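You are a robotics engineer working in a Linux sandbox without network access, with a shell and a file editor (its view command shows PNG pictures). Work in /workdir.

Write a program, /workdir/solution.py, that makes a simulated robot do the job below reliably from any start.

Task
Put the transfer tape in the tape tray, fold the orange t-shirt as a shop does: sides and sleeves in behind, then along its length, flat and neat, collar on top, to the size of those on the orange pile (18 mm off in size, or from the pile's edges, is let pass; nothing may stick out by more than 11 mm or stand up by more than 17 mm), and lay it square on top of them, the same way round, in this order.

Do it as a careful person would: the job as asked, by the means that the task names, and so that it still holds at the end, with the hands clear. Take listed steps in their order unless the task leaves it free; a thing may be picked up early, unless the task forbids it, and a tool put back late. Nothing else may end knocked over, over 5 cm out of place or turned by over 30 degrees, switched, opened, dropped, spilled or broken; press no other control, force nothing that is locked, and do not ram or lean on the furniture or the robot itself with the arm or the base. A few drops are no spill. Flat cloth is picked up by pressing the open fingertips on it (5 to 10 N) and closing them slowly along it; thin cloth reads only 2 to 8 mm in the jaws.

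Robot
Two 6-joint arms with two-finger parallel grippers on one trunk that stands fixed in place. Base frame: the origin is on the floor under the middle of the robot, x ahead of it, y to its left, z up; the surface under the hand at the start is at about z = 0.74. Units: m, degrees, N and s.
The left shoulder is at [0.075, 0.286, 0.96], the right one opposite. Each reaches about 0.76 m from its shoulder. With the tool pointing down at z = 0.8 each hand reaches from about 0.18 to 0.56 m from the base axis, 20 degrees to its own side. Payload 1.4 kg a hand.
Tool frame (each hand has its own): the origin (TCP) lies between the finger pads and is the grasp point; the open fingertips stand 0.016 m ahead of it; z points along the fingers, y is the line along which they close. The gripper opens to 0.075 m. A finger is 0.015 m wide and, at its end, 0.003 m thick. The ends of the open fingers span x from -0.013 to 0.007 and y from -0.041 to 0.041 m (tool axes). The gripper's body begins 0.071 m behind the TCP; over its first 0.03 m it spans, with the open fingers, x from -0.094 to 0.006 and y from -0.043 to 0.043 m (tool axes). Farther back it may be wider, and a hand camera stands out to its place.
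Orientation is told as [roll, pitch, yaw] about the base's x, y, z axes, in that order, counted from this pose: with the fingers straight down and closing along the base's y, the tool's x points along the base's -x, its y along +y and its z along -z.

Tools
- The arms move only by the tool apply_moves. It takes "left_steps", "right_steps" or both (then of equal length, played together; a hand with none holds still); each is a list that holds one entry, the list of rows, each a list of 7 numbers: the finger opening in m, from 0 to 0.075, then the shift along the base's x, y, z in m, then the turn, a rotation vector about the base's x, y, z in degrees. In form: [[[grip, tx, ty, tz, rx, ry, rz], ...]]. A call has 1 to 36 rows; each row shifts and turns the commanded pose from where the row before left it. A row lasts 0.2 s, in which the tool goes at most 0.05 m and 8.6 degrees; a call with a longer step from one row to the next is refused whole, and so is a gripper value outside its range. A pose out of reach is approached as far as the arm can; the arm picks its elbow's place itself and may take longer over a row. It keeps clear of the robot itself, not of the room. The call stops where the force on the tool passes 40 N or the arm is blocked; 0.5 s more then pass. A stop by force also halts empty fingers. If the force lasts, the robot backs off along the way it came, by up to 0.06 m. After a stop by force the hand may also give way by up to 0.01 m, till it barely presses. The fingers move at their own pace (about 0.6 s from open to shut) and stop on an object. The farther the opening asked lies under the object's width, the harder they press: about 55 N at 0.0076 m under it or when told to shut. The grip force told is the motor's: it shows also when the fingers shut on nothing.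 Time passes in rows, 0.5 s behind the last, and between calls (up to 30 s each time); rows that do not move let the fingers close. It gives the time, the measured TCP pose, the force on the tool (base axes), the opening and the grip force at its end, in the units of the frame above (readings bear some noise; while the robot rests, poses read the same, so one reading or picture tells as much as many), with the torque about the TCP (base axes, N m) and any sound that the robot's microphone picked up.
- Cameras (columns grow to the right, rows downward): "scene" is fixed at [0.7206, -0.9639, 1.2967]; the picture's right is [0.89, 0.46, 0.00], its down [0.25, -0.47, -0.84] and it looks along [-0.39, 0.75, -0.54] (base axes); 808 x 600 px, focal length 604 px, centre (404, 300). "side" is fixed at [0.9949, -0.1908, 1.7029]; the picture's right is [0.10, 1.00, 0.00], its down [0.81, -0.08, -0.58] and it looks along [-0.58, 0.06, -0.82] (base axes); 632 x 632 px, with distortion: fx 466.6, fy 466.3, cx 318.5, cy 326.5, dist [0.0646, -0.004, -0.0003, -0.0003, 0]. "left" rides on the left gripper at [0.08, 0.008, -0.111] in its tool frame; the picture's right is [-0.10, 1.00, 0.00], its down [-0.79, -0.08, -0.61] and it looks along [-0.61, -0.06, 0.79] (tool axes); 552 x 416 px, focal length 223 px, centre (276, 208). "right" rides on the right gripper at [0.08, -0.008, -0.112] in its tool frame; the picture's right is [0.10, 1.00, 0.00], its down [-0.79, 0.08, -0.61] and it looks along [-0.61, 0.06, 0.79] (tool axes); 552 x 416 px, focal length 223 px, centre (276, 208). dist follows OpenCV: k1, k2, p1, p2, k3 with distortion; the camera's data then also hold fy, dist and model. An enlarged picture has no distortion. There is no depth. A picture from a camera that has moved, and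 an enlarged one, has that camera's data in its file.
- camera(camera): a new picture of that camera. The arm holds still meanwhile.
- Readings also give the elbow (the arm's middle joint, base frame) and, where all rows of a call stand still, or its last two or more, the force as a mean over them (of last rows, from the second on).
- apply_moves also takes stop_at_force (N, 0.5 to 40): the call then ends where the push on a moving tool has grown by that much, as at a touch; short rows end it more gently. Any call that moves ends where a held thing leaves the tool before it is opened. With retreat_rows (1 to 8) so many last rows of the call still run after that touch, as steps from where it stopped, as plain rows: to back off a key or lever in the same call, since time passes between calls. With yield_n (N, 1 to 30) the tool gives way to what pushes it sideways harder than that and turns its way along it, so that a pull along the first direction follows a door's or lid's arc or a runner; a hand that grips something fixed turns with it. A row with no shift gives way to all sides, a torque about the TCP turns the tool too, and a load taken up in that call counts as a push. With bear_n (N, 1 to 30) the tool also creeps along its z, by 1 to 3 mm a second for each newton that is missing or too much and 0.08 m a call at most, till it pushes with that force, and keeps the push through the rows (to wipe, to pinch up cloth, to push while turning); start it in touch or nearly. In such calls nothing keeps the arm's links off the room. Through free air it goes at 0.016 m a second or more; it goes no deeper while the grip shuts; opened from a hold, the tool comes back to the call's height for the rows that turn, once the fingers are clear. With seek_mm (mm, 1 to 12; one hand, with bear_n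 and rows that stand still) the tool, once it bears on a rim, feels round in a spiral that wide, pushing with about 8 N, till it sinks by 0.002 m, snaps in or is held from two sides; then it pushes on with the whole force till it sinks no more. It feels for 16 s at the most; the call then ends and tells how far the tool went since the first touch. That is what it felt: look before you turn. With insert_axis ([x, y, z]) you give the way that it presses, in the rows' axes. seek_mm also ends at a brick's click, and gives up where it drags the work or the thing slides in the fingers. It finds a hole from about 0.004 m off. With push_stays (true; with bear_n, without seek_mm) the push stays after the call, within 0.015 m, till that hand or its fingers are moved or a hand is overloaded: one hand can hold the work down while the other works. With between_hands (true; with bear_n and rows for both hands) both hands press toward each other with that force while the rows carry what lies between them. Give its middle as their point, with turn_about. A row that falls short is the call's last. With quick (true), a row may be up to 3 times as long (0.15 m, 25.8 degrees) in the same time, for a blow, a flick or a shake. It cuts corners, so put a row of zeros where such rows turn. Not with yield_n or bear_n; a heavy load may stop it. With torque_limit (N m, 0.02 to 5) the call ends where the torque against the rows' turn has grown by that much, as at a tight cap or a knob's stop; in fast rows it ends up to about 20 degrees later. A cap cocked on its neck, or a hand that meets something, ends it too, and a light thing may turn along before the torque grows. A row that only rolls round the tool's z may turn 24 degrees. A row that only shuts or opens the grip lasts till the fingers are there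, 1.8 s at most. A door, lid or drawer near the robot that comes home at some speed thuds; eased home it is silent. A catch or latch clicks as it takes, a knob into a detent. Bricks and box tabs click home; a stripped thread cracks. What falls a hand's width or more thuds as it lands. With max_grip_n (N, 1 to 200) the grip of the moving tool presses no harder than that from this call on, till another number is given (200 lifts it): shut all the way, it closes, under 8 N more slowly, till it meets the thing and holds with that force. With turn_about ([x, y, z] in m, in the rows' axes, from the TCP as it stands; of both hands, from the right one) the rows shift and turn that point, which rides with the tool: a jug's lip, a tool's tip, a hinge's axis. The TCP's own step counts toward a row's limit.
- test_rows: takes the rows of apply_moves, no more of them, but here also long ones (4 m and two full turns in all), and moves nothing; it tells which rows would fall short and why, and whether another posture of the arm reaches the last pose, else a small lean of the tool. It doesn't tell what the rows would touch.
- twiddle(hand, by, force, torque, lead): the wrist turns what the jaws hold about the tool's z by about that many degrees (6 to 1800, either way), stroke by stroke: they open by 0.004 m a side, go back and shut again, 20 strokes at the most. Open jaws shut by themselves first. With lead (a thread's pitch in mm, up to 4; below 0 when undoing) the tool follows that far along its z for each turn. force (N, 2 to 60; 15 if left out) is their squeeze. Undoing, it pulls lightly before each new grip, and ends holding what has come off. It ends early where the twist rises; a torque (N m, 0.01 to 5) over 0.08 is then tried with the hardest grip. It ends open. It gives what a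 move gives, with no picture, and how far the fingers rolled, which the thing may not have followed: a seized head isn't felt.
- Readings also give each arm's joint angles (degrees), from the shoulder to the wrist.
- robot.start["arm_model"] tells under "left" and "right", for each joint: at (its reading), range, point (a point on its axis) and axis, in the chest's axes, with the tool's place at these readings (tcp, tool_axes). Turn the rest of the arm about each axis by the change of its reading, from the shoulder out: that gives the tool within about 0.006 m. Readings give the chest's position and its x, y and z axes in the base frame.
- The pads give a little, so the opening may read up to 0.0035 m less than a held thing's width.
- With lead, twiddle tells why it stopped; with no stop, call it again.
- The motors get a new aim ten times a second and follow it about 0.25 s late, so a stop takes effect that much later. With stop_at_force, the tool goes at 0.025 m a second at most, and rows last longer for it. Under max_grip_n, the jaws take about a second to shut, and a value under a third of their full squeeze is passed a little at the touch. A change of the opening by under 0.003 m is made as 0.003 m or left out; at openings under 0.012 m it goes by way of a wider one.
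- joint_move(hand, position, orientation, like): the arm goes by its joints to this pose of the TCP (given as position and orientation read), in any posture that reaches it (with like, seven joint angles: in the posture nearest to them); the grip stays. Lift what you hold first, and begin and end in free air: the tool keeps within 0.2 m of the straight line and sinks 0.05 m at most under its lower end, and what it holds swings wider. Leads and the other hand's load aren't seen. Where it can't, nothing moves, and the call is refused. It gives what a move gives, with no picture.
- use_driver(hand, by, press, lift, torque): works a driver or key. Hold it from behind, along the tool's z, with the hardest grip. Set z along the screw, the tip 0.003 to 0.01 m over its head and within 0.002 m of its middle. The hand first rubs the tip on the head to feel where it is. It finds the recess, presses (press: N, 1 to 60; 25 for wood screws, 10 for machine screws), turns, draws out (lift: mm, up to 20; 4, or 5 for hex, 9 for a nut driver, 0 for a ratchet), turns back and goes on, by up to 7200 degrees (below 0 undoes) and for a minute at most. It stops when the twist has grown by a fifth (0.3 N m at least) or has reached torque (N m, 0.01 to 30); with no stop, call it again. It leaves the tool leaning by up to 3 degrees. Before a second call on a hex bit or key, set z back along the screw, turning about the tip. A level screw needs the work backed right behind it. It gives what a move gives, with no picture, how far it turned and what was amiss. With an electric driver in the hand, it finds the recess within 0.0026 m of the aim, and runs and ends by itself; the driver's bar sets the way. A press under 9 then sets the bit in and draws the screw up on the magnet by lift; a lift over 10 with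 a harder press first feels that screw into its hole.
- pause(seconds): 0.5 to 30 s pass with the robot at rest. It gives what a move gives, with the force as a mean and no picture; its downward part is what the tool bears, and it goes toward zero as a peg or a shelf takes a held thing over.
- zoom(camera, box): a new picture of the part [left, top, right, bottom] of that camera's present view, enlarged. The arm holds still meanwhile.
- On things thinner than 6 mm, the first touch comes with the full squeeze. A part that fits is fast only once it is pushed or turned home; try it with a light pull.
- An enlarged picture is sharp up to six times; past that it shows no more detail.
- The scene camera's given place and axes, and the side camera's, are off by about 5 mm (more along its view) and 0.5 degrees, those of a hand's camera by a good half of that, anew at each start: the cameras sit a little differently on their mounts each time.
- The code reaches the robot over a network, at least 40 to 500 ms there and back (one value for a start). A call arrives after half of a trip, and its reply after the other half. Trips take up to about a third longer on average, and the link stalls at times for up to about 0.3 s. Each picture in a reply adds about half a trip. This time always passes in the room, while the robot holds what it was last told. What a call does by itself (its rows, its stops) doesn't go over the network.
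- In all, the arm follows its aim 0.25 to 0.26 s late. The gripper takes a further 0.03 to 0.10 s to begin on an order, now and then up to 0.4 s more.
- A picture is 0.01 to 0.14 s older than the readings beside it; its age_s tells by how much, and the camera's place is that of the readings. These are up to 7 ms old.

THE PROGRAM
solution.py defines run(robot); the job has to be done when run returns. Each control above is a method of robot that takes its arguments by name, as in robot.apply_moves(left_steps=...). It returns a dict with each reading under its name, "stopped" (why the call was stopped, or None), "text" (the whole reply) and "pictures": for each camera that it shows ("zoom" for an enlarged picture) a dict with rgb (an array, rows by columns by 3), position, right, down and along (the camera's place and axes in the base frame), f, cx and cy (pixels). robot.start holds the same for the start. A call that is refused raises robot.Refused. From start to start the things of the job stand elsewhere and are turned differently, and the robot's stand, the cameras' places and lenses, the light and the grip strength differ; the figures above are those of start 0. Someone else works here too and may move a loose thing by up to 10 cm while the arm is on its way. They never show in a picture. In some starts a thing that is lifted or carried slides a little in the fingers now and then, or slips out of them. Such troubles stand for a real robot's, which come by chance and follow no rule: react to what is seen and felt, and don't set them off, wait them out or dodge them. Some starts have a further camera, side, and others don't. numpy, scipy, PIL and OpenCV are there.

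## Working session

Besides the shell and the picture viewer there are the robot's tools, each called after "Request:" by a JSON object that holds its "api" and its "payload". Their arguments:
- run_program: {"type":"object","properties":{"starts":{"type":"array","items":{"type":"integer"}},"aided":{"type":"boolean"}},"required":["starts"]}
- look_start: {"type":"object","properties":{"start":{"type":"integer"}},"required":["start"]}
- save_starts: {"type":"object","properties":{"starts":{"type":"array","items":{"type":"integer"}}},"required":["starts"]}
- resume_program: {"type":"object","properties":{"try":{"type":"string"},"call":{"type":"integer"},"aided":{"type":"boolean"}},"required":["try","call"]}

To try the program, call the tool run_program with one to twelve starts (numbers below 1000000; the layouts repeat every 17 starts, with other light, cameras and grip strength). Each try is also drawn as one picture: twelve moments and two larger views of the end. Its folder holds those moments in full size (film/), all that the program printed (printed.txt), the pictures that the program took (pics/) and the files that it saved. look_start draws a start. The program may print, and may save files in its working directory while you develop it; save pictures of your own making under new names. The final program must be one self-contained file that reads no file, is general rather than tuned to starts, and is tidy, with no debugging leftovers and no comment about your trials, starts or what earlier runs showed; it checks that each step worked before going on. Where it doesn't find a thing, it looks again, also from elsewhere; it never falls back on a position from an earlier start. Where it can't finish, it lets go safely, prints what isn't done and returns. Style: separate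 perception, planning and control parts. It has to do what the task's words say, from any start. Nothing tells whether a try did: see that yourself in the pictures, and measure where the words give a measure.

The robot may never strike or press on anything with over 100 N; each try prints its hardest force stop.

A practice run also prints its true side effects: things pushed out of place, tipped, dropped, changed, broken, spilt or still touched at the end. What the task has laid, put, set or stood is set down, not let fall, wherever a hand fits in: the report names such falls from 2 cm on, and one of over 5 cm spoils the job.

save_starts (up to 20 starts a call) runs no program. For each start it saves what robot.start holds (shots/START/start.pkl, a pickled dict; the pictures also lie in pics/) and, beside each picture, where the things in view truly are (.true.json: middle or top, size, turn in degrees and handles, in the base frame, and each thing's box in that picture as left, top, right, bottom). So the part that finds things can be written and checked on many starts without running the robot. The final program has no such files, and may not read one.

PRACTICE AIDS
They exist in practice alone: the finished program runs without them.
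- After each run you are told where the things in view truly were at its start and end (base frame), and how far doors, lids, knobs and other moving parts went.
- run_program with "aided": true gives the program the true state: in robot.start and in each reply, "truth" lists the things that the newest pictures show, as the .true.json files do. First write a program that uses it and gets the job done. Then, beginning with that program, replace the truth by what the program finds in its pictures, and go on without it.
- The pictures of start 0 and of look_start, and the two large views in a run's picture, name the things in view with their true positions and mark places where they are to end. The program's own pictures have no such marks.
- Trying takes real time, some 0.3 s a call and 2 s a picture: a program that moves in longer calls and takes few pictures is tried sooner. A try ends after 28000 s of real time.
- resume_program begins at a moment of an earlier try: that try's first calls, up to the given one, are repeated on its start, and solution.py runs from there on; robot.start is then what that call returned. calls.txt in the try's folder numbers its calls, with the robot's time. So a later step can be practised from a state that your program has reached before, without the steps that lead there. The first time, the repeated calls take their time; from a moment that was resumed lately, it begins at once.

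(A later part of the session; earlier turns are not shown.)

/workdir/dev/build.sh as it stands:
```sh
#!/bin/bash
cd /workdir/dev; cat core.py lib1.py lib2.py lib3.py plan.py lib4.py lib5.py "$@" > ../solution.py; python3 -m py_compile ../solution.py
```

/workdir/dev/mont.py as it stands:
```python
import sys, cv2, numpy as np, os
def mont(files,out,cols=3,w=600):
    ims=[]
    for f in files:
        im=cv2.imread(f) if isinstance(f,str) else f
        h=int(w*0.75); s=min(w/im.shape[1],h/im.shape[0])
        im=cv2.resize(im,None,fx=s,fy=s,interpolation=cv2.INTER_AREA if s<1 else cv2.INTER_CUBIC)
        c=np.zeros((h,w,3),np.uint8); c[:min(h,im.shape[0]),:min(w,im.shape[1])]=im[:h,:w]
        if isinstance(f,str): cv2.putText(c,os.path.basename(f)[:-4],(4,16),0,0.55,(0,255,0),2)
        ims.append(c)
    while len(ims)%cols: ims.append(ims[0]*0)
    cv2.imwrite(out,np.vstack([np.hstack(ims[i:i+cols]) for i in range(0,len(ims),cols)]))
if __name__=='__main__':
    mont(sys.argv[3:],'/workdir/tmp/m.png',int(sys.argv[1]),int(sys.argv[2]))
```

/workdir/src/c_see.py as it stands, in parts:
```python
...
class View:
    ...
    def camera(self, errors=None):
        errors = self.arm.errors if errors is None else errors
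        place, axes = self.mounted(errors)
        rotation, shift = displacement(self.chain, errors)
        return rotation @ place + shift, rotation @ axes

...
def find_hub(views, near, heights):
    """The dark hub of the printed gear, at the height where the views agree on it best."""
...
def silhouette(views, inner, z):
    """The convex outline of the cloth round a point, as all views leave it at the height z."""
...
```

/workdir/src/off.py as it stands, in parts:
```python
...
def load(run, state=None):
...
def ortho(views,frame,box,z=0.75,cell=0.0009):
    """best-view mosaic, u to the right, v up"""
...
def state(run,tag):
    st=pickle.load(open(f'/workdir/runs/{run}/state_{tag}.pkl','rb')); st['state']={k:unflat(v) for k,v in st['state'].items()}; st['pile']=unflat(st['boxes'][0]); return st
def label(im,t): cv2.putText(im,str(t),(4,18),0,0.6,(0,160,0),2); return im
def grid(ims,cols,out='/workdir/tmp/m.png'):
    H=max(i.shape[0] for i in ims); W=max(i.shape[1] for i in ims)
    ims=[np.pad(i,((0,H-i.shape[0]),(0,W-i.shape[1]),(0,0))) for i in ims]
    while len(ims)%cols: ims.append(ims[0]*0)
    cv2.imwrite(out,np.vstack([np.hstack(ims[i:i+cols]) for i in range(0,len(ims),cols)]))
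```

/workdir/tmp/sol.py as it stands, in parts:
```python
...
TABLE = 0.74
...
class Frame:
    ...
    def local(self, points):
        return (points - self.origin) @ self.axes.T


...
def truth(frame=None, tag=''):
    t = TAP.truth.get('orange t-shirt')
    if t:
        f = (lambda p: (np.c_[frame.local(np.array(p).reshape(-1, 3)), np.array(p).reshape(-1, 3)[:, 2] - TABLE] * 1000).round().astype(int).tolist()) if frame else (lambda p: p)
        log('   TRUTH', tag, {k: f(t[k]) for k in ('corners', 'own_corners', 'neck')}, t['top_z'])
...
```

View /workdir/tmp/m.png

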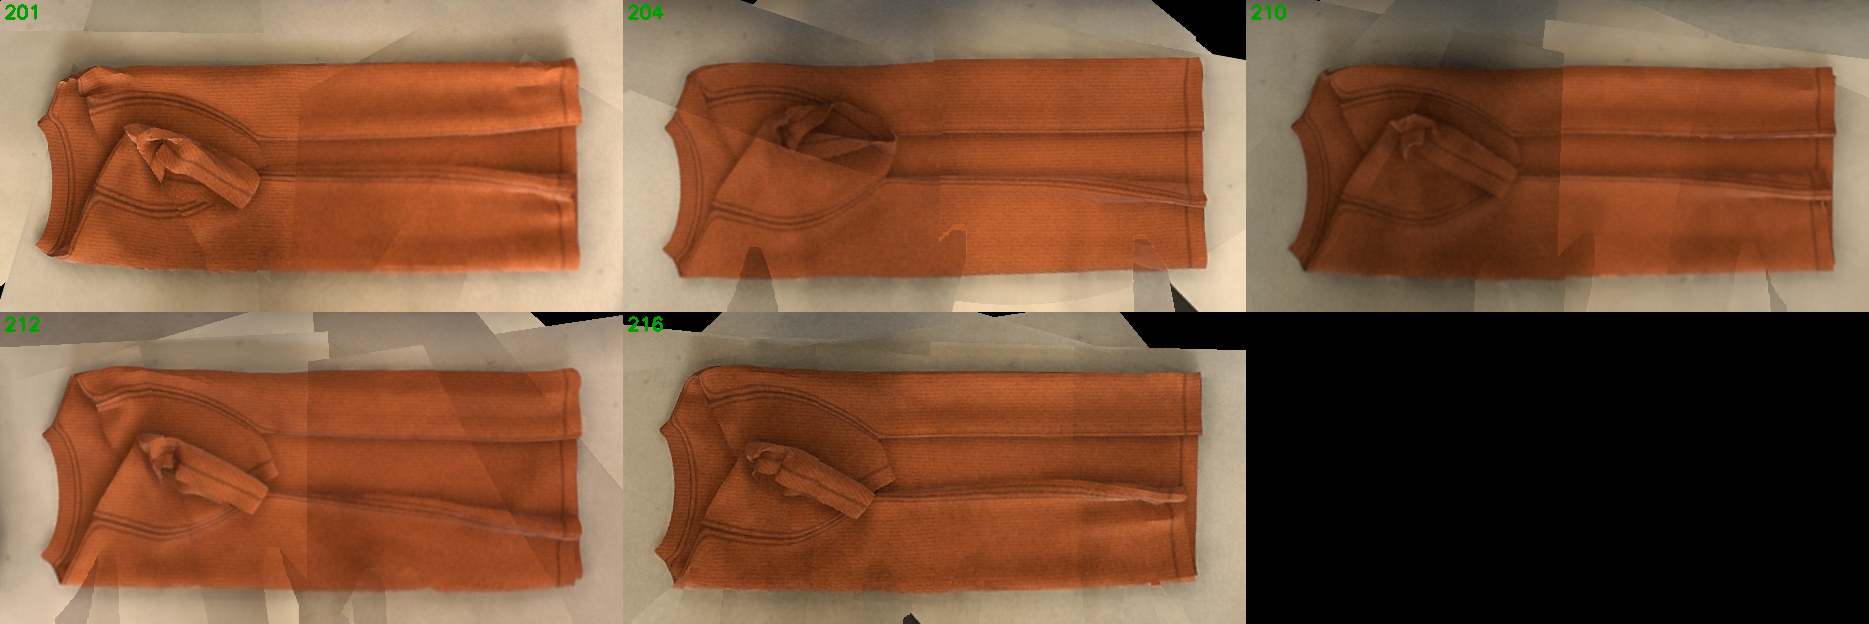

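```bash
cd /workdir; cat > tmp/t6.py <<'EOF'
import sys; sys.path.insert(0,'/workdir/src')
from off import *
ims=[]
for s in (300,302,309):
    run=f'027_start{s}'; arms,views=load(run); st=state(run,'fold_in_half')
    V=[v for v in views if v.call>st['calls']][:3]
    F=st['state']['shirt']; box=(-0.17,0.17,-0.17,0.17); cell=0.0008
    hub=find_hub(V,F.origin,TABLE+np.arange(0.005,0.05,0.001)); hull=silhouette(V,hub,0.75)
    t=V[-1].truth['orange t-shirt']
    for v in V:
        im=ortho([v],F,box,0.755,cell); px=lambda P:((F.local(np.array(P))-[box[0],box[3]])*[1,-1]/cell).astype(np.int32)
        cv2.polylines(im,[px(hull)],True,(0,255,0)); 
        for c in px(t['corners']): cv2.circle(im,tuple(map(int,c)),3,(255,0,0),-1)
        cv2.circle(im,tuple(map(int,px(v.camera()[0]))),6,(255,255,0),2)
        ims.append(label(im,s))
    print({k:v for k,v in t.items() if k not in('corners','own_corners')})
grid(ims,3)
EOF
python3 tmp/t6.py
```

```text
{'name': 'orange t-shirt', 'centre': [0.362, -0.103, 0.755], 'top_z': 0.785, 'lies_open': 0.23, 'neck': [0.408, -0.083, 0.774]}
{'name': 'orange t-shirt', 'centre': [0.369, -0.137, 0.752], 'top_z': 0.776, 'lies_open': 0.31, 'neck': [0.433, -0.034, 0.75]}
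{'name': 'orange t-shirt', 'centre': [0.373, -0.08, 0.753], 'top_z': 0.796, 'lies_open': 0.24, 'neck': [0.409, -0.042, 0.768]}
```

View /workdir/tmp/m.png

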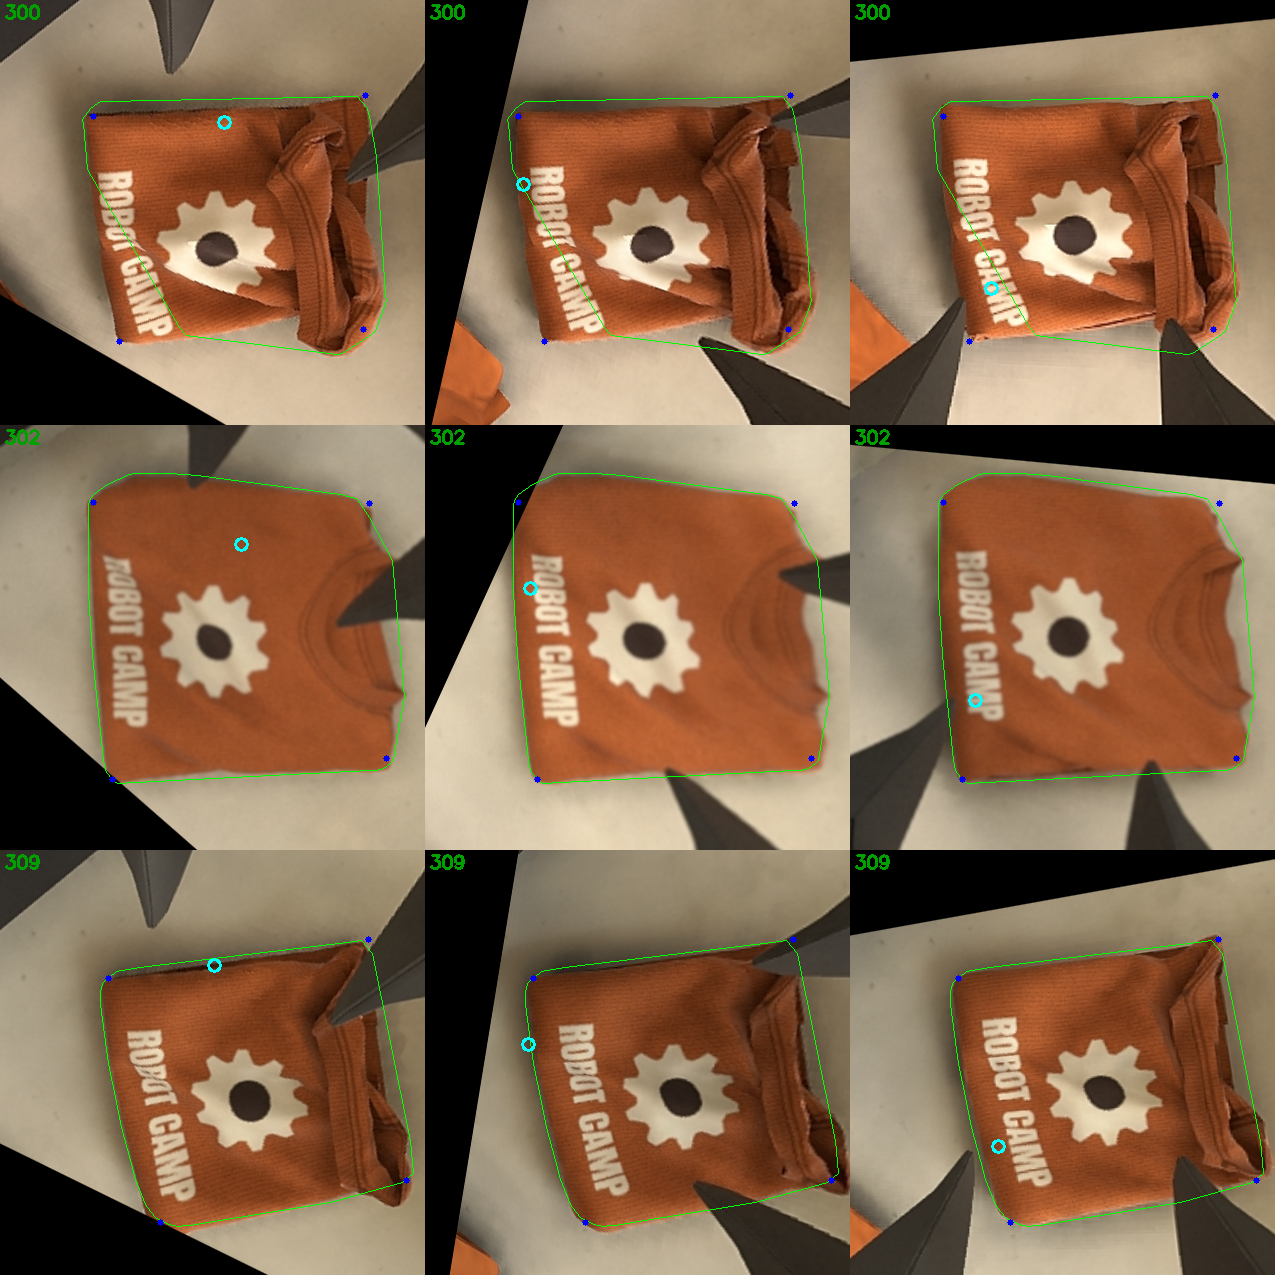

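```bash
cd /workdir/src; ls -la; cat build.sh; wc -l *.py; cat a_base.py b_arm.py
```

```text
total 116
drwxr-xr-x  2 agent agent  4096 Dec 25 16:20 .
drwxr-xr-x 10 agent agent  4096 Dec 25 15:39 ..
-rw-r--r--  1 agent agent  4599 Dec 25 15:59 a_base.py
-rw-r--r--  1 agent agent  4418 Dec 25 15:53 b_arm.py
-rwxr-xr-x  1 agent agent   191 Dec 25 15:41 build.sh
-rw-r--r--  1 agent agent 18584 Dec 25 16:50 c_see.py
-rw-r--r--  1 agent agent 14899 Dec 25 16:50 d_plan.py
-rw-r--r--  1 agent agent  7396 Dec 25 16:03 e_ctl.py
-rw-r--r--  1 agent agent 16467 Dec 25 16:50 f_job.py
-rw-r--r--  1 agent agent  2623 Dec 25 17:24 off.py
-rw-r--r--  1 agent agent   996 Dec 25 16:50 x1.py
-rw-r--r--  1 agent agent   429 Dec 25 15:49 x2.py
-rw-r--r--  1 agent agent  2231 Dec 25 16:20 x3.py
-rw-r--r--  1 agent agent  4578 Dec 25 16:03 z_dev.py
#!/bin/bash
cd /workdir/src; cat a_base.py b_arm.py c_see.py d_plan.py e_ctl.py f_job.py z_dev.py "$@" > ../solution.py; cp ../solution.py ../tmp/sol.py; python3 -m py_compile ../solution.py
  138 a_base.py
   85 b_arm.py
  360 c_see.py
  248 d_plan.py
  144 e_ctl.py
  290 f_job.py
   46 off.py
   14 x1.py
   11 x2.py
   30 x3.py
   75 z_dev.py
 1441 total
"""Puts the transfer tape in its tray, shop-folds the orange t-shirt and lays it on the pile.

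Everything is measured with the two hand cameras.  The arms' own errors are first found
from pictures of the flat shirt, so that all places below are true places in the base frame.
A hand's pose is a pair: the point between its fingertips and the matrix of its tool axes.
"""
from collections import namedtuple
from itertools import product

import cv2
import numpy as np
from scipy.optimize import least_squares
from scipy.sparse import diags, kron
from scipy.spatial.transform import Rotation, Slerp

HANDS = ('left', 'right')
SIDE = {'left': 1, 'right': -1}
UP = np.array([0., 0., 1.])
FLAT = np.array([1., 1., 0.])
TABLE = 0.74
CLOTH = TABLE + 0.002

# Half of the flat shirt's outline, from the back of the neck: (toward the hem, sideways).
HALF_SHIRT = np.array([[0, 0], [-0.002, 0.025], [-0.008, 0.045], [-0.017, 0.058], [-0.004, 0.072],
                       [0.029, 0.157], [0.094, 0.273], [0.106, 0.282], [0.204, 0.221],
                       [0.191, 0.184], [0.484, 0.1825]])
COLLAR_POINT, SHOULDER_IN, SHOULDER_OUT, SLEEVE_TOP, SLEEVE_TIP, CUFF_END, ARMPIT, HEM = HALF_SHIRT[3:]
MIRROR = np.array([1, -1])
SHIRT = np.vstack([HALF_SHIRT * MIRROR, HALF_SHIRT[:0:-1]])
ROLL_HEIGHT = 0.02
TRAY_HEIGHT = 0.028

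Box = namedtuple('Box', 'frame length width top')


class Trouble(Exception):
    """A step cannot be finished."""


# ---------------------------------------------------------------- geometry

def dot(a, b):
    return (a * b).sum(-1)


def length(a):
    return np.linalg.norm(a, axis=-1)


def unit(a):
    return a / np.maximum(length(a), 1e-9)[..., None]


def wrap(degrees):
    return (degrees + 180) % 360 - 180


def heading_of(vector):
    return np.degrees(np.arctan2(vector[..., 1], vector[..., 0]))


def toward(heading):
    return np.array([np.cos(np.radians(heading)), np.sin(np.radians(heading)), 0.])


def at_height(point, z):
    return np.array([point[0], point[1], z])


def turn(rotation_vector):
    return Rotation.from_rotvec(rotation_vector, degrees=True).as_matrix()


def turn_between(first, second):
    return Rotation.from_matrix(second @ first.T).as_rotvec(degrees=True)


def tool(yaw, lean=0., lean_heading=0.):
    """Tool axes with the fingers closing across `yaw` and leaning toward `lean_heading`."""
    return turn(lean * toward(lean_heading - 90)) @ turn(yaw * UP) @ np.diag([-1., 1., -1.])


def rectangle(back, front, right, left):
    return np.array([[back, right], [front, right], [front, left], [back, left]])


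def nearest_side(points, polygon):
    """Signed distance of points from a counterclockwise polygon, and the nearest side's normal."""
    sides = np.roll(polygon, -1, 0) - polygon
    offsets = points[:, None] - polygon
    offsets = offsets - np.clip(dot(offsets, sides) / dot(sides, sides), 0, 1)[..., None] * sides
    nearest = length(offsets).argmin(1)
    offsets = offsets[np.arange(len(points)), nearest]
    normals = unit(sides[nearest, ::-1] * [1, -1])
    return length(offsets) * np.sign(dot(offsets, normals)), normals


def outside(points, box):
    """How far points lie outside a box's footprint; below zero within it."""
    beyond = np.abs(box.frame.local(points)) - np.array([box.length, box.width]) / 2
    return length(np.maximum(beyond, 0)) + np.minimum(beyond.max(-1), 0)


def rim(polygon, count=12):
    """Points all along a polygon's sides."""
    return np.linspace(polygon, np.roll(polygon, -1, 0), count, endpoint=False).reshape(-1, 2)


def shoulder_at(v):
    return np.array([np.interp(abs(v), HALF_SHIRT[:8, 1], HALF_SHIRT[:8, 0]), v])


def folded_outline(right=None, left=None):
    """The shirt's outline with its sides folded in at these distances from its middle."""
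    def half(fold):
        return HALF_SHIRT if fold is None else np.vstack([HALF_SHIRT[:5], shoulder_at(fold), [HEM[0], fold]])

    return np.vstack([half(right) * MIRROR, half(left)[:0:-1]])


class Frame:
    """A place on the table, with `along` in its heading and `across` to the left of that."""

    def __init__(self, origin, heading):
        self.origin, self.heading = at_height(origin, CLOTH), float(heading)
        self.along, self.across = toward(heading), toward(heading + 90)
        self.axes = np.array([self.along, self.across])

    def at(self, u, v=0.):
        return self.origin + u * self.along + v * self.across

    def world(self, points):
        return self.origin + np.asarray(points) @ self.axes

    def local(self, points):
        return (points - self.origin) @ self.axes.T


# ---------------------------------------------------------------- the arms' build

FINGERTIP = np.array([-0.002, 0, 0.016])
WRIST = np.array([-0.044, 0, -0.166]) - FINGERTIP
CAMERA = np.array([0.08, 0, -0.112]) - FINGERTIP
UPPER_ARM, FOREARM, WRIST_LINK, SHOULDER_OFFSET = 0.2636, 0.2525, 0.074, 0.02
HAND_BALLS = np.array([[-0.02, 0, -0.035], [-0.075, 0.028, -0.088], [-0.075, -0.028, -0.088],
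                       [-0.015, 0.028, -0.088], [-0.015, -0.028, -0.088], [-0.044, 0, -0.13],
                       [0.08, 0, -0.115], [0.035, 0, -0.13]]) - FINGERTIP
BALL_RADII = np.array([0.025, 0.025, 0.025, 0.025, 0.025, 0.033, 0.023, 0.012,
                       0.036, 0.04, 0.04, 0.035, 0.035, 0.04])
# An arm's errors: joint zeros and sag (degrees), camera shift (mm), camera turn (degrees), base shift (mm).
USUAL_ERRORS = np.array([0, -2.7, 1.8, 0, 0, 0, 0, 1.2, -2, 5.5, 2, 5, 0, -2, 1.5, 0, 0, 0, 0, 0, -6.])
ERROR_SPREAD = np.array([0.5, 1.5, 1.5, 5, 2, 3, 1, 1, 1, 2, 2, 3, 3, 3, 3, 0.4, 0.4, 0.4, 25, 3, 5])


class Arm:
    """One arm's geometry, and the errors between its readings and its true poses."""

    def __init__(self, base):
        self.base = base
        self.errors = USUAL_ERRORS

    def joints(self, tips, axes):
        """Points and axes of the six joints, for a stack of poses."""
        fingers = axes[..., 2]
        wrist = tips + axes @ WRIST
        out = unit((wrist - self.base) * FLAT)
        hinge = np.cross(UP, out)
        swivel = unit(np.cross(hinge, fingers))
        knuckle = wrist - WRIST_LINK * np.cross(swivel, hinge)
        shoulder = self.base + SHOULDER_OFFSET * out
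        span = np.clip(length(knuckle - shoulder), 0.03, UPPER_ARM + FOREARM - 1e-3)[:, None]
        line = unit(knuckle - shoulder)
        foot = (UPPER_ARM ** 2 - FOREARM ** 2 + span ** 2) / (2 * span)
        elbow = shoulder + foot * line + np.sqrt(UPPER_ARM ** 2 - foot ** 2) * np.cross(line, hinge)
        return (np.stack([self.base + 0 * out, shoulder, elbow, knuckle, wrist, wrist], 1),
                np.stack([UP + 0 * out, hinge, hinge, hinge, swivel, fingers], 1))

    def posture(self, tips, axes):
        """How far poses go beyond the arm's range (about degrees), and balls that enclose it."""
        points, pivots = self.joints(tips, axes)
        _, shoulder, elbow, knuckle, wrist, _ = points.transpose(1, 0, 2)
        hinge, swivel, fingers = pivots[:, 1], pivots[:, 4], pivots[:, 5]

        def angle(first, second, about):
            return np.degrees(np.arctan2(dot(np.cross(first, second), about), dot(first, second)))

        span = length(knuckle - shoulder)
        beyond = np.c_[500 * (span - 0.5), 500 * (0.12 - span),
                       np.abs(angle(knuckle - elbow, wrist - knuckle, hinge) - 13.9) - 82,
                       np.abs(np.degrees(np.arcsin(dot(fingers, hinge)))) - 75,
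                       np.abs(angle(swivel, axes[..., 0], fingers)) - 110]
        hand = tips[:, None] + np.einsum('kij,bj->kbi', axes, HAND_BALLS)
        links = np.stack([wrist, wrist - 0.068 * swivel, knuckle, 0.7 * knuckle + 0.3 * elbow,
                          0.35 * knuckle + 0.65 * elbow, elbow], 1)
        return beyond, np.concatenate([hand, links], 1)

    def chain(self, reading):
        """The joints' points and axes at a read pose, and how the hand's weight loads them."""
        tip, axes = reading
        points, pivots = (part[0] for part in self.joints(tip[None], axes[None]))
        return points, pivots, dot(pivots, np.cross(tip - 0.116 * axes[:, 2] - points, -UP)) / 0.3

    def true_pose(self, reading):
        rotation, shift = displacement(self.chain(reading), self.errors)
        return rotation @ reading[0] + shift, rotation @ reading[1]

    def reading_for(self, pose):
        reading = pose
        for _ in range(4):
            rotation, shift = displacement(self.chain(reading), self.errors)
            reading = (pose[0] - shift) @ rotation, rotation.T @ pose[1]
        return reading


def displacement(chain, errors):
    """The rotation and shift that lead from the hand as it is read to the true one."""
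    points, pivots, loads = chain
    rotation, shift = np.eye(3), errors[18:] / 1000
    for point, step in zip(points, turn(pivots * (errors[:6] + loads * errors[6:12])[:, None])):
        rotation, shift = rotation @ step, shift + rotation @ (point - step @ point)
    return rotation, shift
```

```bash
cd /workdir/src; cat c_see.py
```

```text
# ---------------------------------------------------------------- perception

CELL = 0.004
MAP_CORNER = np.array([0.08, -0.84])
MAP_SHAPE = (172, 400)
MAP_POINTS = MAP_CORNER + CELL * np.indices(MAP_SHAPE).transpose(1, 2, 0)
FINGER_END = np.array([0.0075, 0.0015, 0.016])

Outline = namedtuple('Outline', 'points normals')
Line = namedtuple('Line', 'point normal')


def sample(image, pixels, outside=0.):
    pixels = pixels.astype(np.float32) - 0.5
    return cv2.remap(image, pixels[..., 0], pixels[..., 1], cv2.INTER_LINEAR,
                     borderMode=cv2.BORDER_CONSTANT, borderValue=outside)


def blobs(mask, least):
    contours = cv2.findContours(mask.astype(np.uint8), cv2.RETR_EXTERNAL, cv2.CHAIN_APPROX_NONE)[0]
    return [contour[:, 0] for contour in contours if cv2.contourArea(contour) >= least]


def opened(mask, size):
    return cv2.morphologyEx(mask.astype(np.uint8), cv2.MORPH_OPEN, np.ones((size, size))) > 0


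class View:
    """One picture of a hand camera, sorted by colour, with the pose that the hand read."""

    def __init__(self, picture, arm, reading, gap):
        self.arm, self.reading, self.gap = arm, reading, gap
        self.chain = arm.chain(reading)
        self.focal, self.centre = picture['f'], np.array([picture['cx'], picture['cy']])
        self.given_place = np.array(picture['position'], float)
        self.given_axes = Rotation.from_matrix(
            np.c_[picture['right'], picture['down'], picture['along']]).as_matrix()
        smooth = cv2.GaussianBlur(picture['rgb'].astype(np.float32), (0, 0), 0.7)
        self.red, self.green, self.blue = (np.ascontiguousarray(smooth[..., i]) for i in range(3))
        self.redness = (self.red - self.green) / (self.red + self.green + 8)
        yellowness = (self.green - self.blue) / (self.green + self.blue + 8)
        white = np.percentile(self.red, 90)
        self.orange = opened((self.redness > 0.22) & (self.red > 0.28 * white), 3)
        self.pale = (np.abs(self.redness) < 0.13) & (np.abs(yellowness) < 0.2) & (self.green > 0.42 * white)
        self.dark = smooth.max(-1) < 0.36 * white
        self.azure = (self.blue - self.red) / (self.blue + self.red + 20) > 0.13
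        self.edge, self.edge_normals = self.cloth_edge()

    def mounted(self, errors):
        """The camera's place and axes on the hand as it was read."""
        return self.given_place + self.given_axes @ errors[12:15] / 1000, self.given_axes @ turn(errors[15:18])

    def camera(self, errors=None):
        errors = self.arm.errors if errors is None else errors
        place, axes = self.mounted(errors)
        rotation, shift = displacement(self.chain, errors)
        return rotation @ place + shift, rotation @ axes

    def ground(self, pixels, z, errors=None):
        """Where the pixels' rays come down to the height z."""
        place, axes = self.camera(errors)
        rays = np.c_[(pixels - self.centre) / self.focal, np.ones(len(pixels))] @ axes.T
        return place + rays * ((z - place[2]) / np.minimum(rays[:, 2], -0.05))[:, None]

    def pixels(self, points, camera=None):
        place, axes = camera or self.camera()
        seen = (points - place) @ axes
        return np.where(seen[..., 2:] > 0.02,
                        self.centre + self.focal * seen[..., :2] / np.maximum(seen[..., 2:], 0.02), -99.)

    def shows(self, image, points):
        """What a mask or channel of the picture holds at a grid of points."""
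        return sample(image.astype(np.float32), self.pixels(points))

    def cloth_edge(self):
        """Subpixel points where orange cloth borders on something pale, with outward normals."""
        pixels = np.vstack(blobs(self.orange, 200) + [np.full((1, 2), -9)])[::2, None] + 0.5
        soft = cv2.GaussianBlur(self.orange.astype(np.float32), (0, 0), 2)
        slopes = [sample(cv2.Sobel(soft, cv2.CV_32F, *order), pixels) for order in ((1, 0), (0, 1))]
        normals = -unit(np.dstack(slopes))
        probes = pixels + np.linspace(-3, 4, 15)[:, None] * normals
        redness, green = sample(self.redness, probes, np.nan), sample(self.green, probes)
        step = redness[:, 0] - redness[:, -1]
        good = (step > 0.15) & (green[:, -1] > 1.15 * green[:, 0]) & np.isfinite(redness).all(1)
        share = np.clip((redness[good] - redness[good, -1:]) / step[good, None], 0, 1).mean(1)
        return pixels[good, 0] + (7.5 * share - 3)[:, None] * normals[good, 0], normals[good, 0]

    def outline(self, z, errors=None):
        """The cloth's edge at the height z, and the distance that one pixel across it spans."""
        points = self.ground(self.edge, z, errors)
        tangents = self.ground(self.edge + self.edge_normals[:, ::-1] * [1, -1], z, errors) - points
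        outward = self.ground(self.edge + self.edge_normals, z, errors) - points
        normals = unit(np.cross(tangents, UP))
        spans = dot(normals, outward)
        return Outline(points, normals * np.sign(spans)[:, None]), np.abs(spans)


def finger_end_pixels(view, errors):
    ends = (FINGER_END + [0, view.gap / 2, 0]) * [[1, -1, 1], [1, 1, 1]] - FINGERTIP
    return view.pixels(view.reading[0] + ends @ view.reading[1].T, view.mounted(errors))


def find_finger_ends(views):
    """Where one hand's fingertips show: they alone are dark in all of its pictures."""
    brightest = np.max([view.red for view in views], 0)
    steps = np.arange(-18, 18, 0.25)
    ends = []
    for expected in finger_end_pixels(views[0], USUAL_ERRORS):
        window = sample(brightest, expected + np.dstack(np.meshgrid(steps, steps)))
        labels = cv2.connectedComponents(opened(window < np.percentile(window, [3, 80]).mean(), 5).astype(np.uint8))[1]
        rows, columns = np.nonzero(labels == labels[-1, window[-1].argmin()])
        ends.append(expected + [steps[columns[rows < rows.min() + 8]].mean(), steps[rows.min()]])
    return np.array(ends)


def calibrate(views, shirt):
    """Fits both arms' errors and the flat shirt's place to the pictures; gives the place and misfit."""
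    size = len(ERROR_SPREAD)
    arms = {hand: views[hand][0].arm for hand in HANDS}
    ends = {hand: find_finger_ends(views[hand]) for hand in HANDS}
    homes = {hand: arm.base + [0.29, 0, -0.12] for hand, arm in arms.items()}
    home_chains = {hand: arm.chain((homes[hand], tool(0))) for hand, arm in arms.items()}

    def unpack(x):
        errors = {hand: USUAL_ERRORS + x[i * size:(i + 1) * size] * ERROR_SPREAD for i, hand in enumerate(HANDS)}
        return errors, Frame(shirt.at(*x[-3:-1] / 100), shirt.heading + x[-1])

    def matches(x, reach):
        errors, frame = unpack(x)
        for hand in HANDS:
            for view in views[hand]:
                outline, spans = view.outline(CLOTH, errors[hand])
                local = frame.local(outline.points)
                distances, normals = nearest_side(local, SHIRT)
                good = (np.abs(distances) < reach) & (dot(normals @ frame.axes, outline.normals) > 0.85)
                good &= spans < 0.006
                if good.sum() > 10:
                    yield (hand, view, view.edge[good], normals[good],
                           dot(local, normals)[good] - distances[good], spans[good])

    def misfits(x, pairs):
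        errors, frame = unpack(x)
        return [(dot(frame.local(view.ground(edge, CLOTH, errors[hand])), normals) - offsets) / spans
                for hand, view, edge, normals, offsets, spans in pairs]

    def costs(x, pairs, scale):
        errors, edges = unpack(x)[0], np.concatenate(misfits(x, pairs))
        parts = [np.sign(edges) * scale * np.sqrt(np.log1p((edges / scale) ** 2)) / 4, x[:-3]]
        for hand in HANDS:
            rotation, shift = displacement(home_chains[hand], errors[hand])
            parts.append((rotation @ homes[hand] + shift - homes[hand]) / 0.002)
            parts.append((finger_end_pixels(views[hand][0], errors[hand]) - ends[hand]).ravel() / 0.7)
        return np.concatenate(parts)

    x = np.zeros(2 * size + 3)
    for reach in (0.08, 0.05, 0.03, 0.018, 0.01, 0.007, 0.007):
        pairs = list(matches(x, reach))
        if any(sum(pair[0] == hand for pair in pairs) < 4 for hand in HANDS):
            raise Trouble('too little of the flat shirt is in view')
        x = least_squares(costs, x, args=(pairs, 250 * reach), method='lm', x_scale=1., ftol=1e-3, max_nfev=400).x
    errors, frame = unpack(x)
    for hand in HANDS:
        arms[hand].errors = errors[hand]
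    return frame, [np.sqrt(np.mean(misfit ** 2)) for misfit in misfits(x, pairs)]


def map_at(z):
    return np.dstack([MAP_POINTS, np.full(MAP_SHAPE, z)])


def cloth_map(views, z, pile=None):
    """The table's map with 1 where cloth shows, -1 where the table does and 0 where neither."""
    votes = 0
    for view in views:
        near = length(MAP_POINTS - view.camera()[0][:2]) < 1.8 * (view.camera()[0][2] - z)
        votes = votes + near * (view.shows(view.orange, map_at(z)) - view.shows(view.pale, map_at(z)))
    if pile:
        votes[outside(map_at(z), pile) < 0.015] = 0
    return np.clip(votes, -1, 1).astype(np.float32)


def match_shape(votes, shape, headings):
    """Where a polygon fits the cloth's map best: its frame, and the share of it that agrees."""
    middle = (shape.min(0) + shape.max(0)) / 2
    half = int(length(shape - middle).max() / CELL) + 8
    padded = np.pad(votes, half)
    best = (-np.inf, None)
    for heading in headings:
        corners = Frame([0, 0], heading).world(shape - middle)[:, 1::-1] / CELL + half
        inside = cv2.fillPoly(np.zeros((2 * half + 1,) * 2, np.float32), [np.round(8 * corners).astype(np.int32)],
                              1, shift=3)
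        stencil = 2 * inside - cv2.dilate(inside, np.ones((13, 13)))
        scores = cv2.matchTemplate(padded, stencil, cv2.TM_CCORR) / np.abs(stencil).sum()
        if scores.max() > best[0]:
            centre = Frame(MAP_POINTS[np.unravel_index(scores.argmax(), scores.shape)], heading)
            best = (scores.max(), Frame(centre.at(*-middle), heading))
    return best[::-1]


def outline_of(views, z, pile=None):
    """The cloth's edge from all views, without the coarsely seen parts and the pile's edge."""
    points, normals = [], []
    for view in views:
        outline, spans = view.outline(z)
        good = spans < 0.0035
        if pile:
            good &= (outside(view.ground(view.edge, (TABLE + pile.top) / 2), pile) > 0.025) | (
                dot(unit(outline.points - pile.frame.origin), outline.normals) < 0)
        points.append(outline.points[good])
        normals.append(outline.normals[good])
    return Outline(np.vstack(points), np.vstack(normals))


def fit_side(outline, frame, start, end, reach=0.03):
    """The straight piece of the outline near a counterclockwise side, both in the frame's terms."""
    start, end = np.asarray(start, float), np.asarray(end, float)
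    along, middle, half = unit(end - start), (start + end) / 2, length(end - start) / 2
    normal = along[::-1] * [1, -1]
    local = frame.local(outline.points) - middle
    s, offsets = local @ along, local @ normal
    near = (np.abs(s) < half) & (np.abs(offsets) < reach) & (outline.normals @ frame.axes.T @ normal > 0.8)
    if near.sum() < 8 or np.ptp(s[near]) < 0.6 * half:
        raise Trouble('an edge of the cloth is not where it should be')
    s, offsets = s[near], offsets[near]
    slope, offset = least_squares(lambda x: x[0] * s + x[1] - offsets, [0, np.median(offsets)],
                                  loss='cauchy', f_scale=0.002).x
    return Line(middle + offset * normal, unit(normal - slope * along))


def crossing(first, second):
    return np.linalg.solve([first.normal, second.normal],
                           [first.normal @ first.point, second.normal @ second.point])


def fit_shape(outline, frame, shape):
    """Refines a polygon's frame so that it lies on the outline."""
    for reach in (0.03, 0.02, 0.012, 0.012):
        local = frame.local(outline.points)
        distances, normals = nearest_side(local, shape)
        good = (np.abs(distances) < reach) & (dot(normals @ frame.axes, outline.normals) > 0.85)
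        if good.sum() < 30:
            raise Trouble('too little of the cloth is in view')
        slopes = np.c_[normals, dot(normals, local[:, ::-1] * [-1, 1])][good]
        u, v, angle = np.linalg.lstsq(slopes, distances[good], rcond=None)[0]
        frame = Frame(frame.at(u, v), frame.heading + np.degrees(angle))
    return frame


def find_tape(views):
    """The middle of the blue roll, from the view that shows it largest."""
    found = []
    for view in views:
        for blob in blobs(cv2.dilate(opened(view.azure, 2).astype(np.uint8), np.ones((3, 3))), 60):
            if (blob.min(0) < 2).any() or (blob.max(0) > 2 * view.centre - 3).any():
                continue
            hull = view.ground(cv2.convexHull(blob)[:, 0] + 0.5, TABLE + ROLL_HEIGHT / 2)
            centre, sides, _ = cv2.minAreaRect(hull[:, :2].astype(np.float32))
            if 0.1 < centre[0] < 0.75 and abs(centre[1]) < 0.8 and min(sides) > 0.02 and 0.045 < max(sides) < 0.085:
                found.append((cv2.contourArea(blob), at_height(centre, TABLE)))
    return max(found, key=lambda item: item[0])[1] if found else None


def find_tray(views):
    """The dark tray that stands free on the table."""
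    found = []
    for view in views:
        dark, pale = (view.shows(mask, map_at(TABLE + TRAY_HEIGHT / 2)) > 0.5 for mask in (view.dark, view.pale))
        for blob in blobs(opened(dark, 3), 0.007 / CELL ** 2):
            hull = cv2.convexHull(blob)
            inside = cv2.fillPoly(np.zeros(MAP_SHAPE, np.uint8), [hull], 1)
            ring = cv2.dilate(inside, np.ones((15, 15))) > cv2.dilate(inside, np.ones((7, 7)))
            corners = MAP_CORNER + CELL * cv2.boxPoints(cv2.minAreaRect(hull))[:, ::-1]
            short, long = sorted([corners[1] - corners[0], corners[2] - corners[1]], key=length)
            filled = cv2.contourArea(blob) * CELL ** 2 / (length(short) * length(long))
            if pale[ring].mean() > 0.6 and filled > 0.8 and 0.1 < length(short) < 0.14 and 0.115 < length(long) < 0.16:
                found.append((length(corners.mean(0) - view.camera()[0][:2]),
                              Box(Frame(corners.mean(0), heading_of(long)), length(long), length(short),
                                  TABLE + TRAY_HEIGHT)))
    return min(found, key=lambda item: item[0])[1] if found else None


def tray_is_under(view, tray):
    """Whether no table shows within the tray's rim, in a picture taken over it."""
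    edge = tray.frame.world(rim(rectangle(-1, 1, -1, 1) * [tray.length / 2 - 0.016, tray.width / 2 - 0.016]))
    return view.shows(view.pale, edge[None] + TRAY_HEIGHT / 2 * UP).mean() < 0.15


def find_other_cloth(views, shirt):
    """The middle of the largest orange thing beside the flat shirt."""
    votes = cloth_map(views, TABLE + 0.03)
    votes[nearest_side(shirt.local(map_at(CLOTH).reshape(-1, 3)), SHIRT)[0].reshape(MAP_SHAPE) < 0.035] = 0
    found = blobs(opened(votes > 0.5, 5), 0.012 / CELL ** 2)
    if found:
        return at_height(MAP_CORNER + CELL * np.array(cv2.minAreaRect(max(found, key=cv2.contourArea))[0])[::-1], TABLE)
    return None


def find_hub(views, near, heights):
    """The dark hub of the printed gear, at the height where the views agree on it best."""
    sightings = []
    for view in views:
        islands = []
        contours, nesting = cv2.findContours(view.pale.astype(np.uint8), cv2.RETR_CCOMP, cv2.CHAIN_APPROX_NONE)
        for contour, links in zip(contours, nesting[0]):
            if links[3] >= 0 and cv2.contourArea(contour) > 40:
                centre, sides, _ = cv2.minAreaRect(view.ground(contour[:, 0] + 0.5, np.mean(heights))[:, :2].astype(np.float32))
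                pixel = view.pixels(at_height(centre, np.mean(heights))[None])
                if 0.02 < min(sides) and max(sides) < 0.05 and sample(view.red, pixel[None]) < 0.6 * np.median(view.red[view.orange]):
                    islands.append((length(centre - near[:2]), pixel))
        if islands and min(islands)[0] < 0.12:
            sightings.append((view, min(islands)[1]))
    if len(sightings) < min(2, len(heights)):
        return None
    places = np.array([[view.ground(pixel, z)[0] for view, pixel in sightings] for z in heights])
    return places[places.std(1).sum(1).argmin()].mean(0)


def silhouette(views, inner, z):
    """The convex outline of the cloth round a point, as all views leave it at the height z."""
    steps = np.arange(-0.24, 0.24, 0.001)
    grid = at_height(inner, z) + np.dstack([*np.meshgrid(steps, steps), np.zeros((len(steps),) * 2)])
    orange = np.max([view.shows(view.orange, grid) for view in views], 0) > 0.5
    pale = np.max([view.shows(view.pale, grid) for view in views], 0) > 0.5
    found = blobs(opened(orange & ~pale, 9), 15000)
    if not found:
        return None
    hull = min(map(cv2.convexHull, found), key=lambda hull: length(hull[:, 0].mean(0) - len(steps) / 2))[:, 0]
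    return grid[hull[:, 1], hull[:, 0]]


def box_round(hull, hub):
    """The box round a folded shirt, heading to its collar, which lies on the far side from the print."""
    centre, _, angle = cv2.minAreaRect(hull[:, :2].astype(np.float32))
    heading = min(angle + np.arange(4) * 90, key=lambda h: abs(wrap(h - heading_of(centre - hub[:2]))))
    for _ in range(3):
        frame = Frame(centre, wrap(heading))
        edge = rim(frame.local(hull), 40)
        steps = np.linspace(-0.08, 0.08, 9)
        middles = [np.mean([np.interp(u, *side[side[:, 0].argsort()].T) for side in
                            (edge[(edge[:, 1] * sign > 0.07)] for sign in (1, -1))]) for u in steps]
        heading += np.degrees(np.polyfit(steps, middles, 1)[0])
    low, high = frame.local(hull).min(0), frame.local(hull).max(0)
    return Box(Frame(frame.at(*(low + high) / 2), frame.heading), *(high - low), hub[2])


def find_pile(views, near):
    """The top shirt of the pile."""
    hub = find_hub(views, near, TABLE + np.arange(0.015, 0.08, 0.001))
    hull = None if hub is None else silhouette(views, hub, hub[2] - 0.003)
    pile = None if hull is None else box_round(hull, hub)
    return pile if pile and 0.18 < pile.width < 0.26 and 0.19 < pile.length < 0.28 else None


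def find_packet(views, near):
    """The folded shirt on the table."""
    hub = find_hub(views, near, TABLE + np.arange(0.005, 0.05, 0.001))
    hull = None if hub is None else silhouette(views, hub, TABLE + 0.01)
    return None if hull is None else box_round(hull, hub)
```

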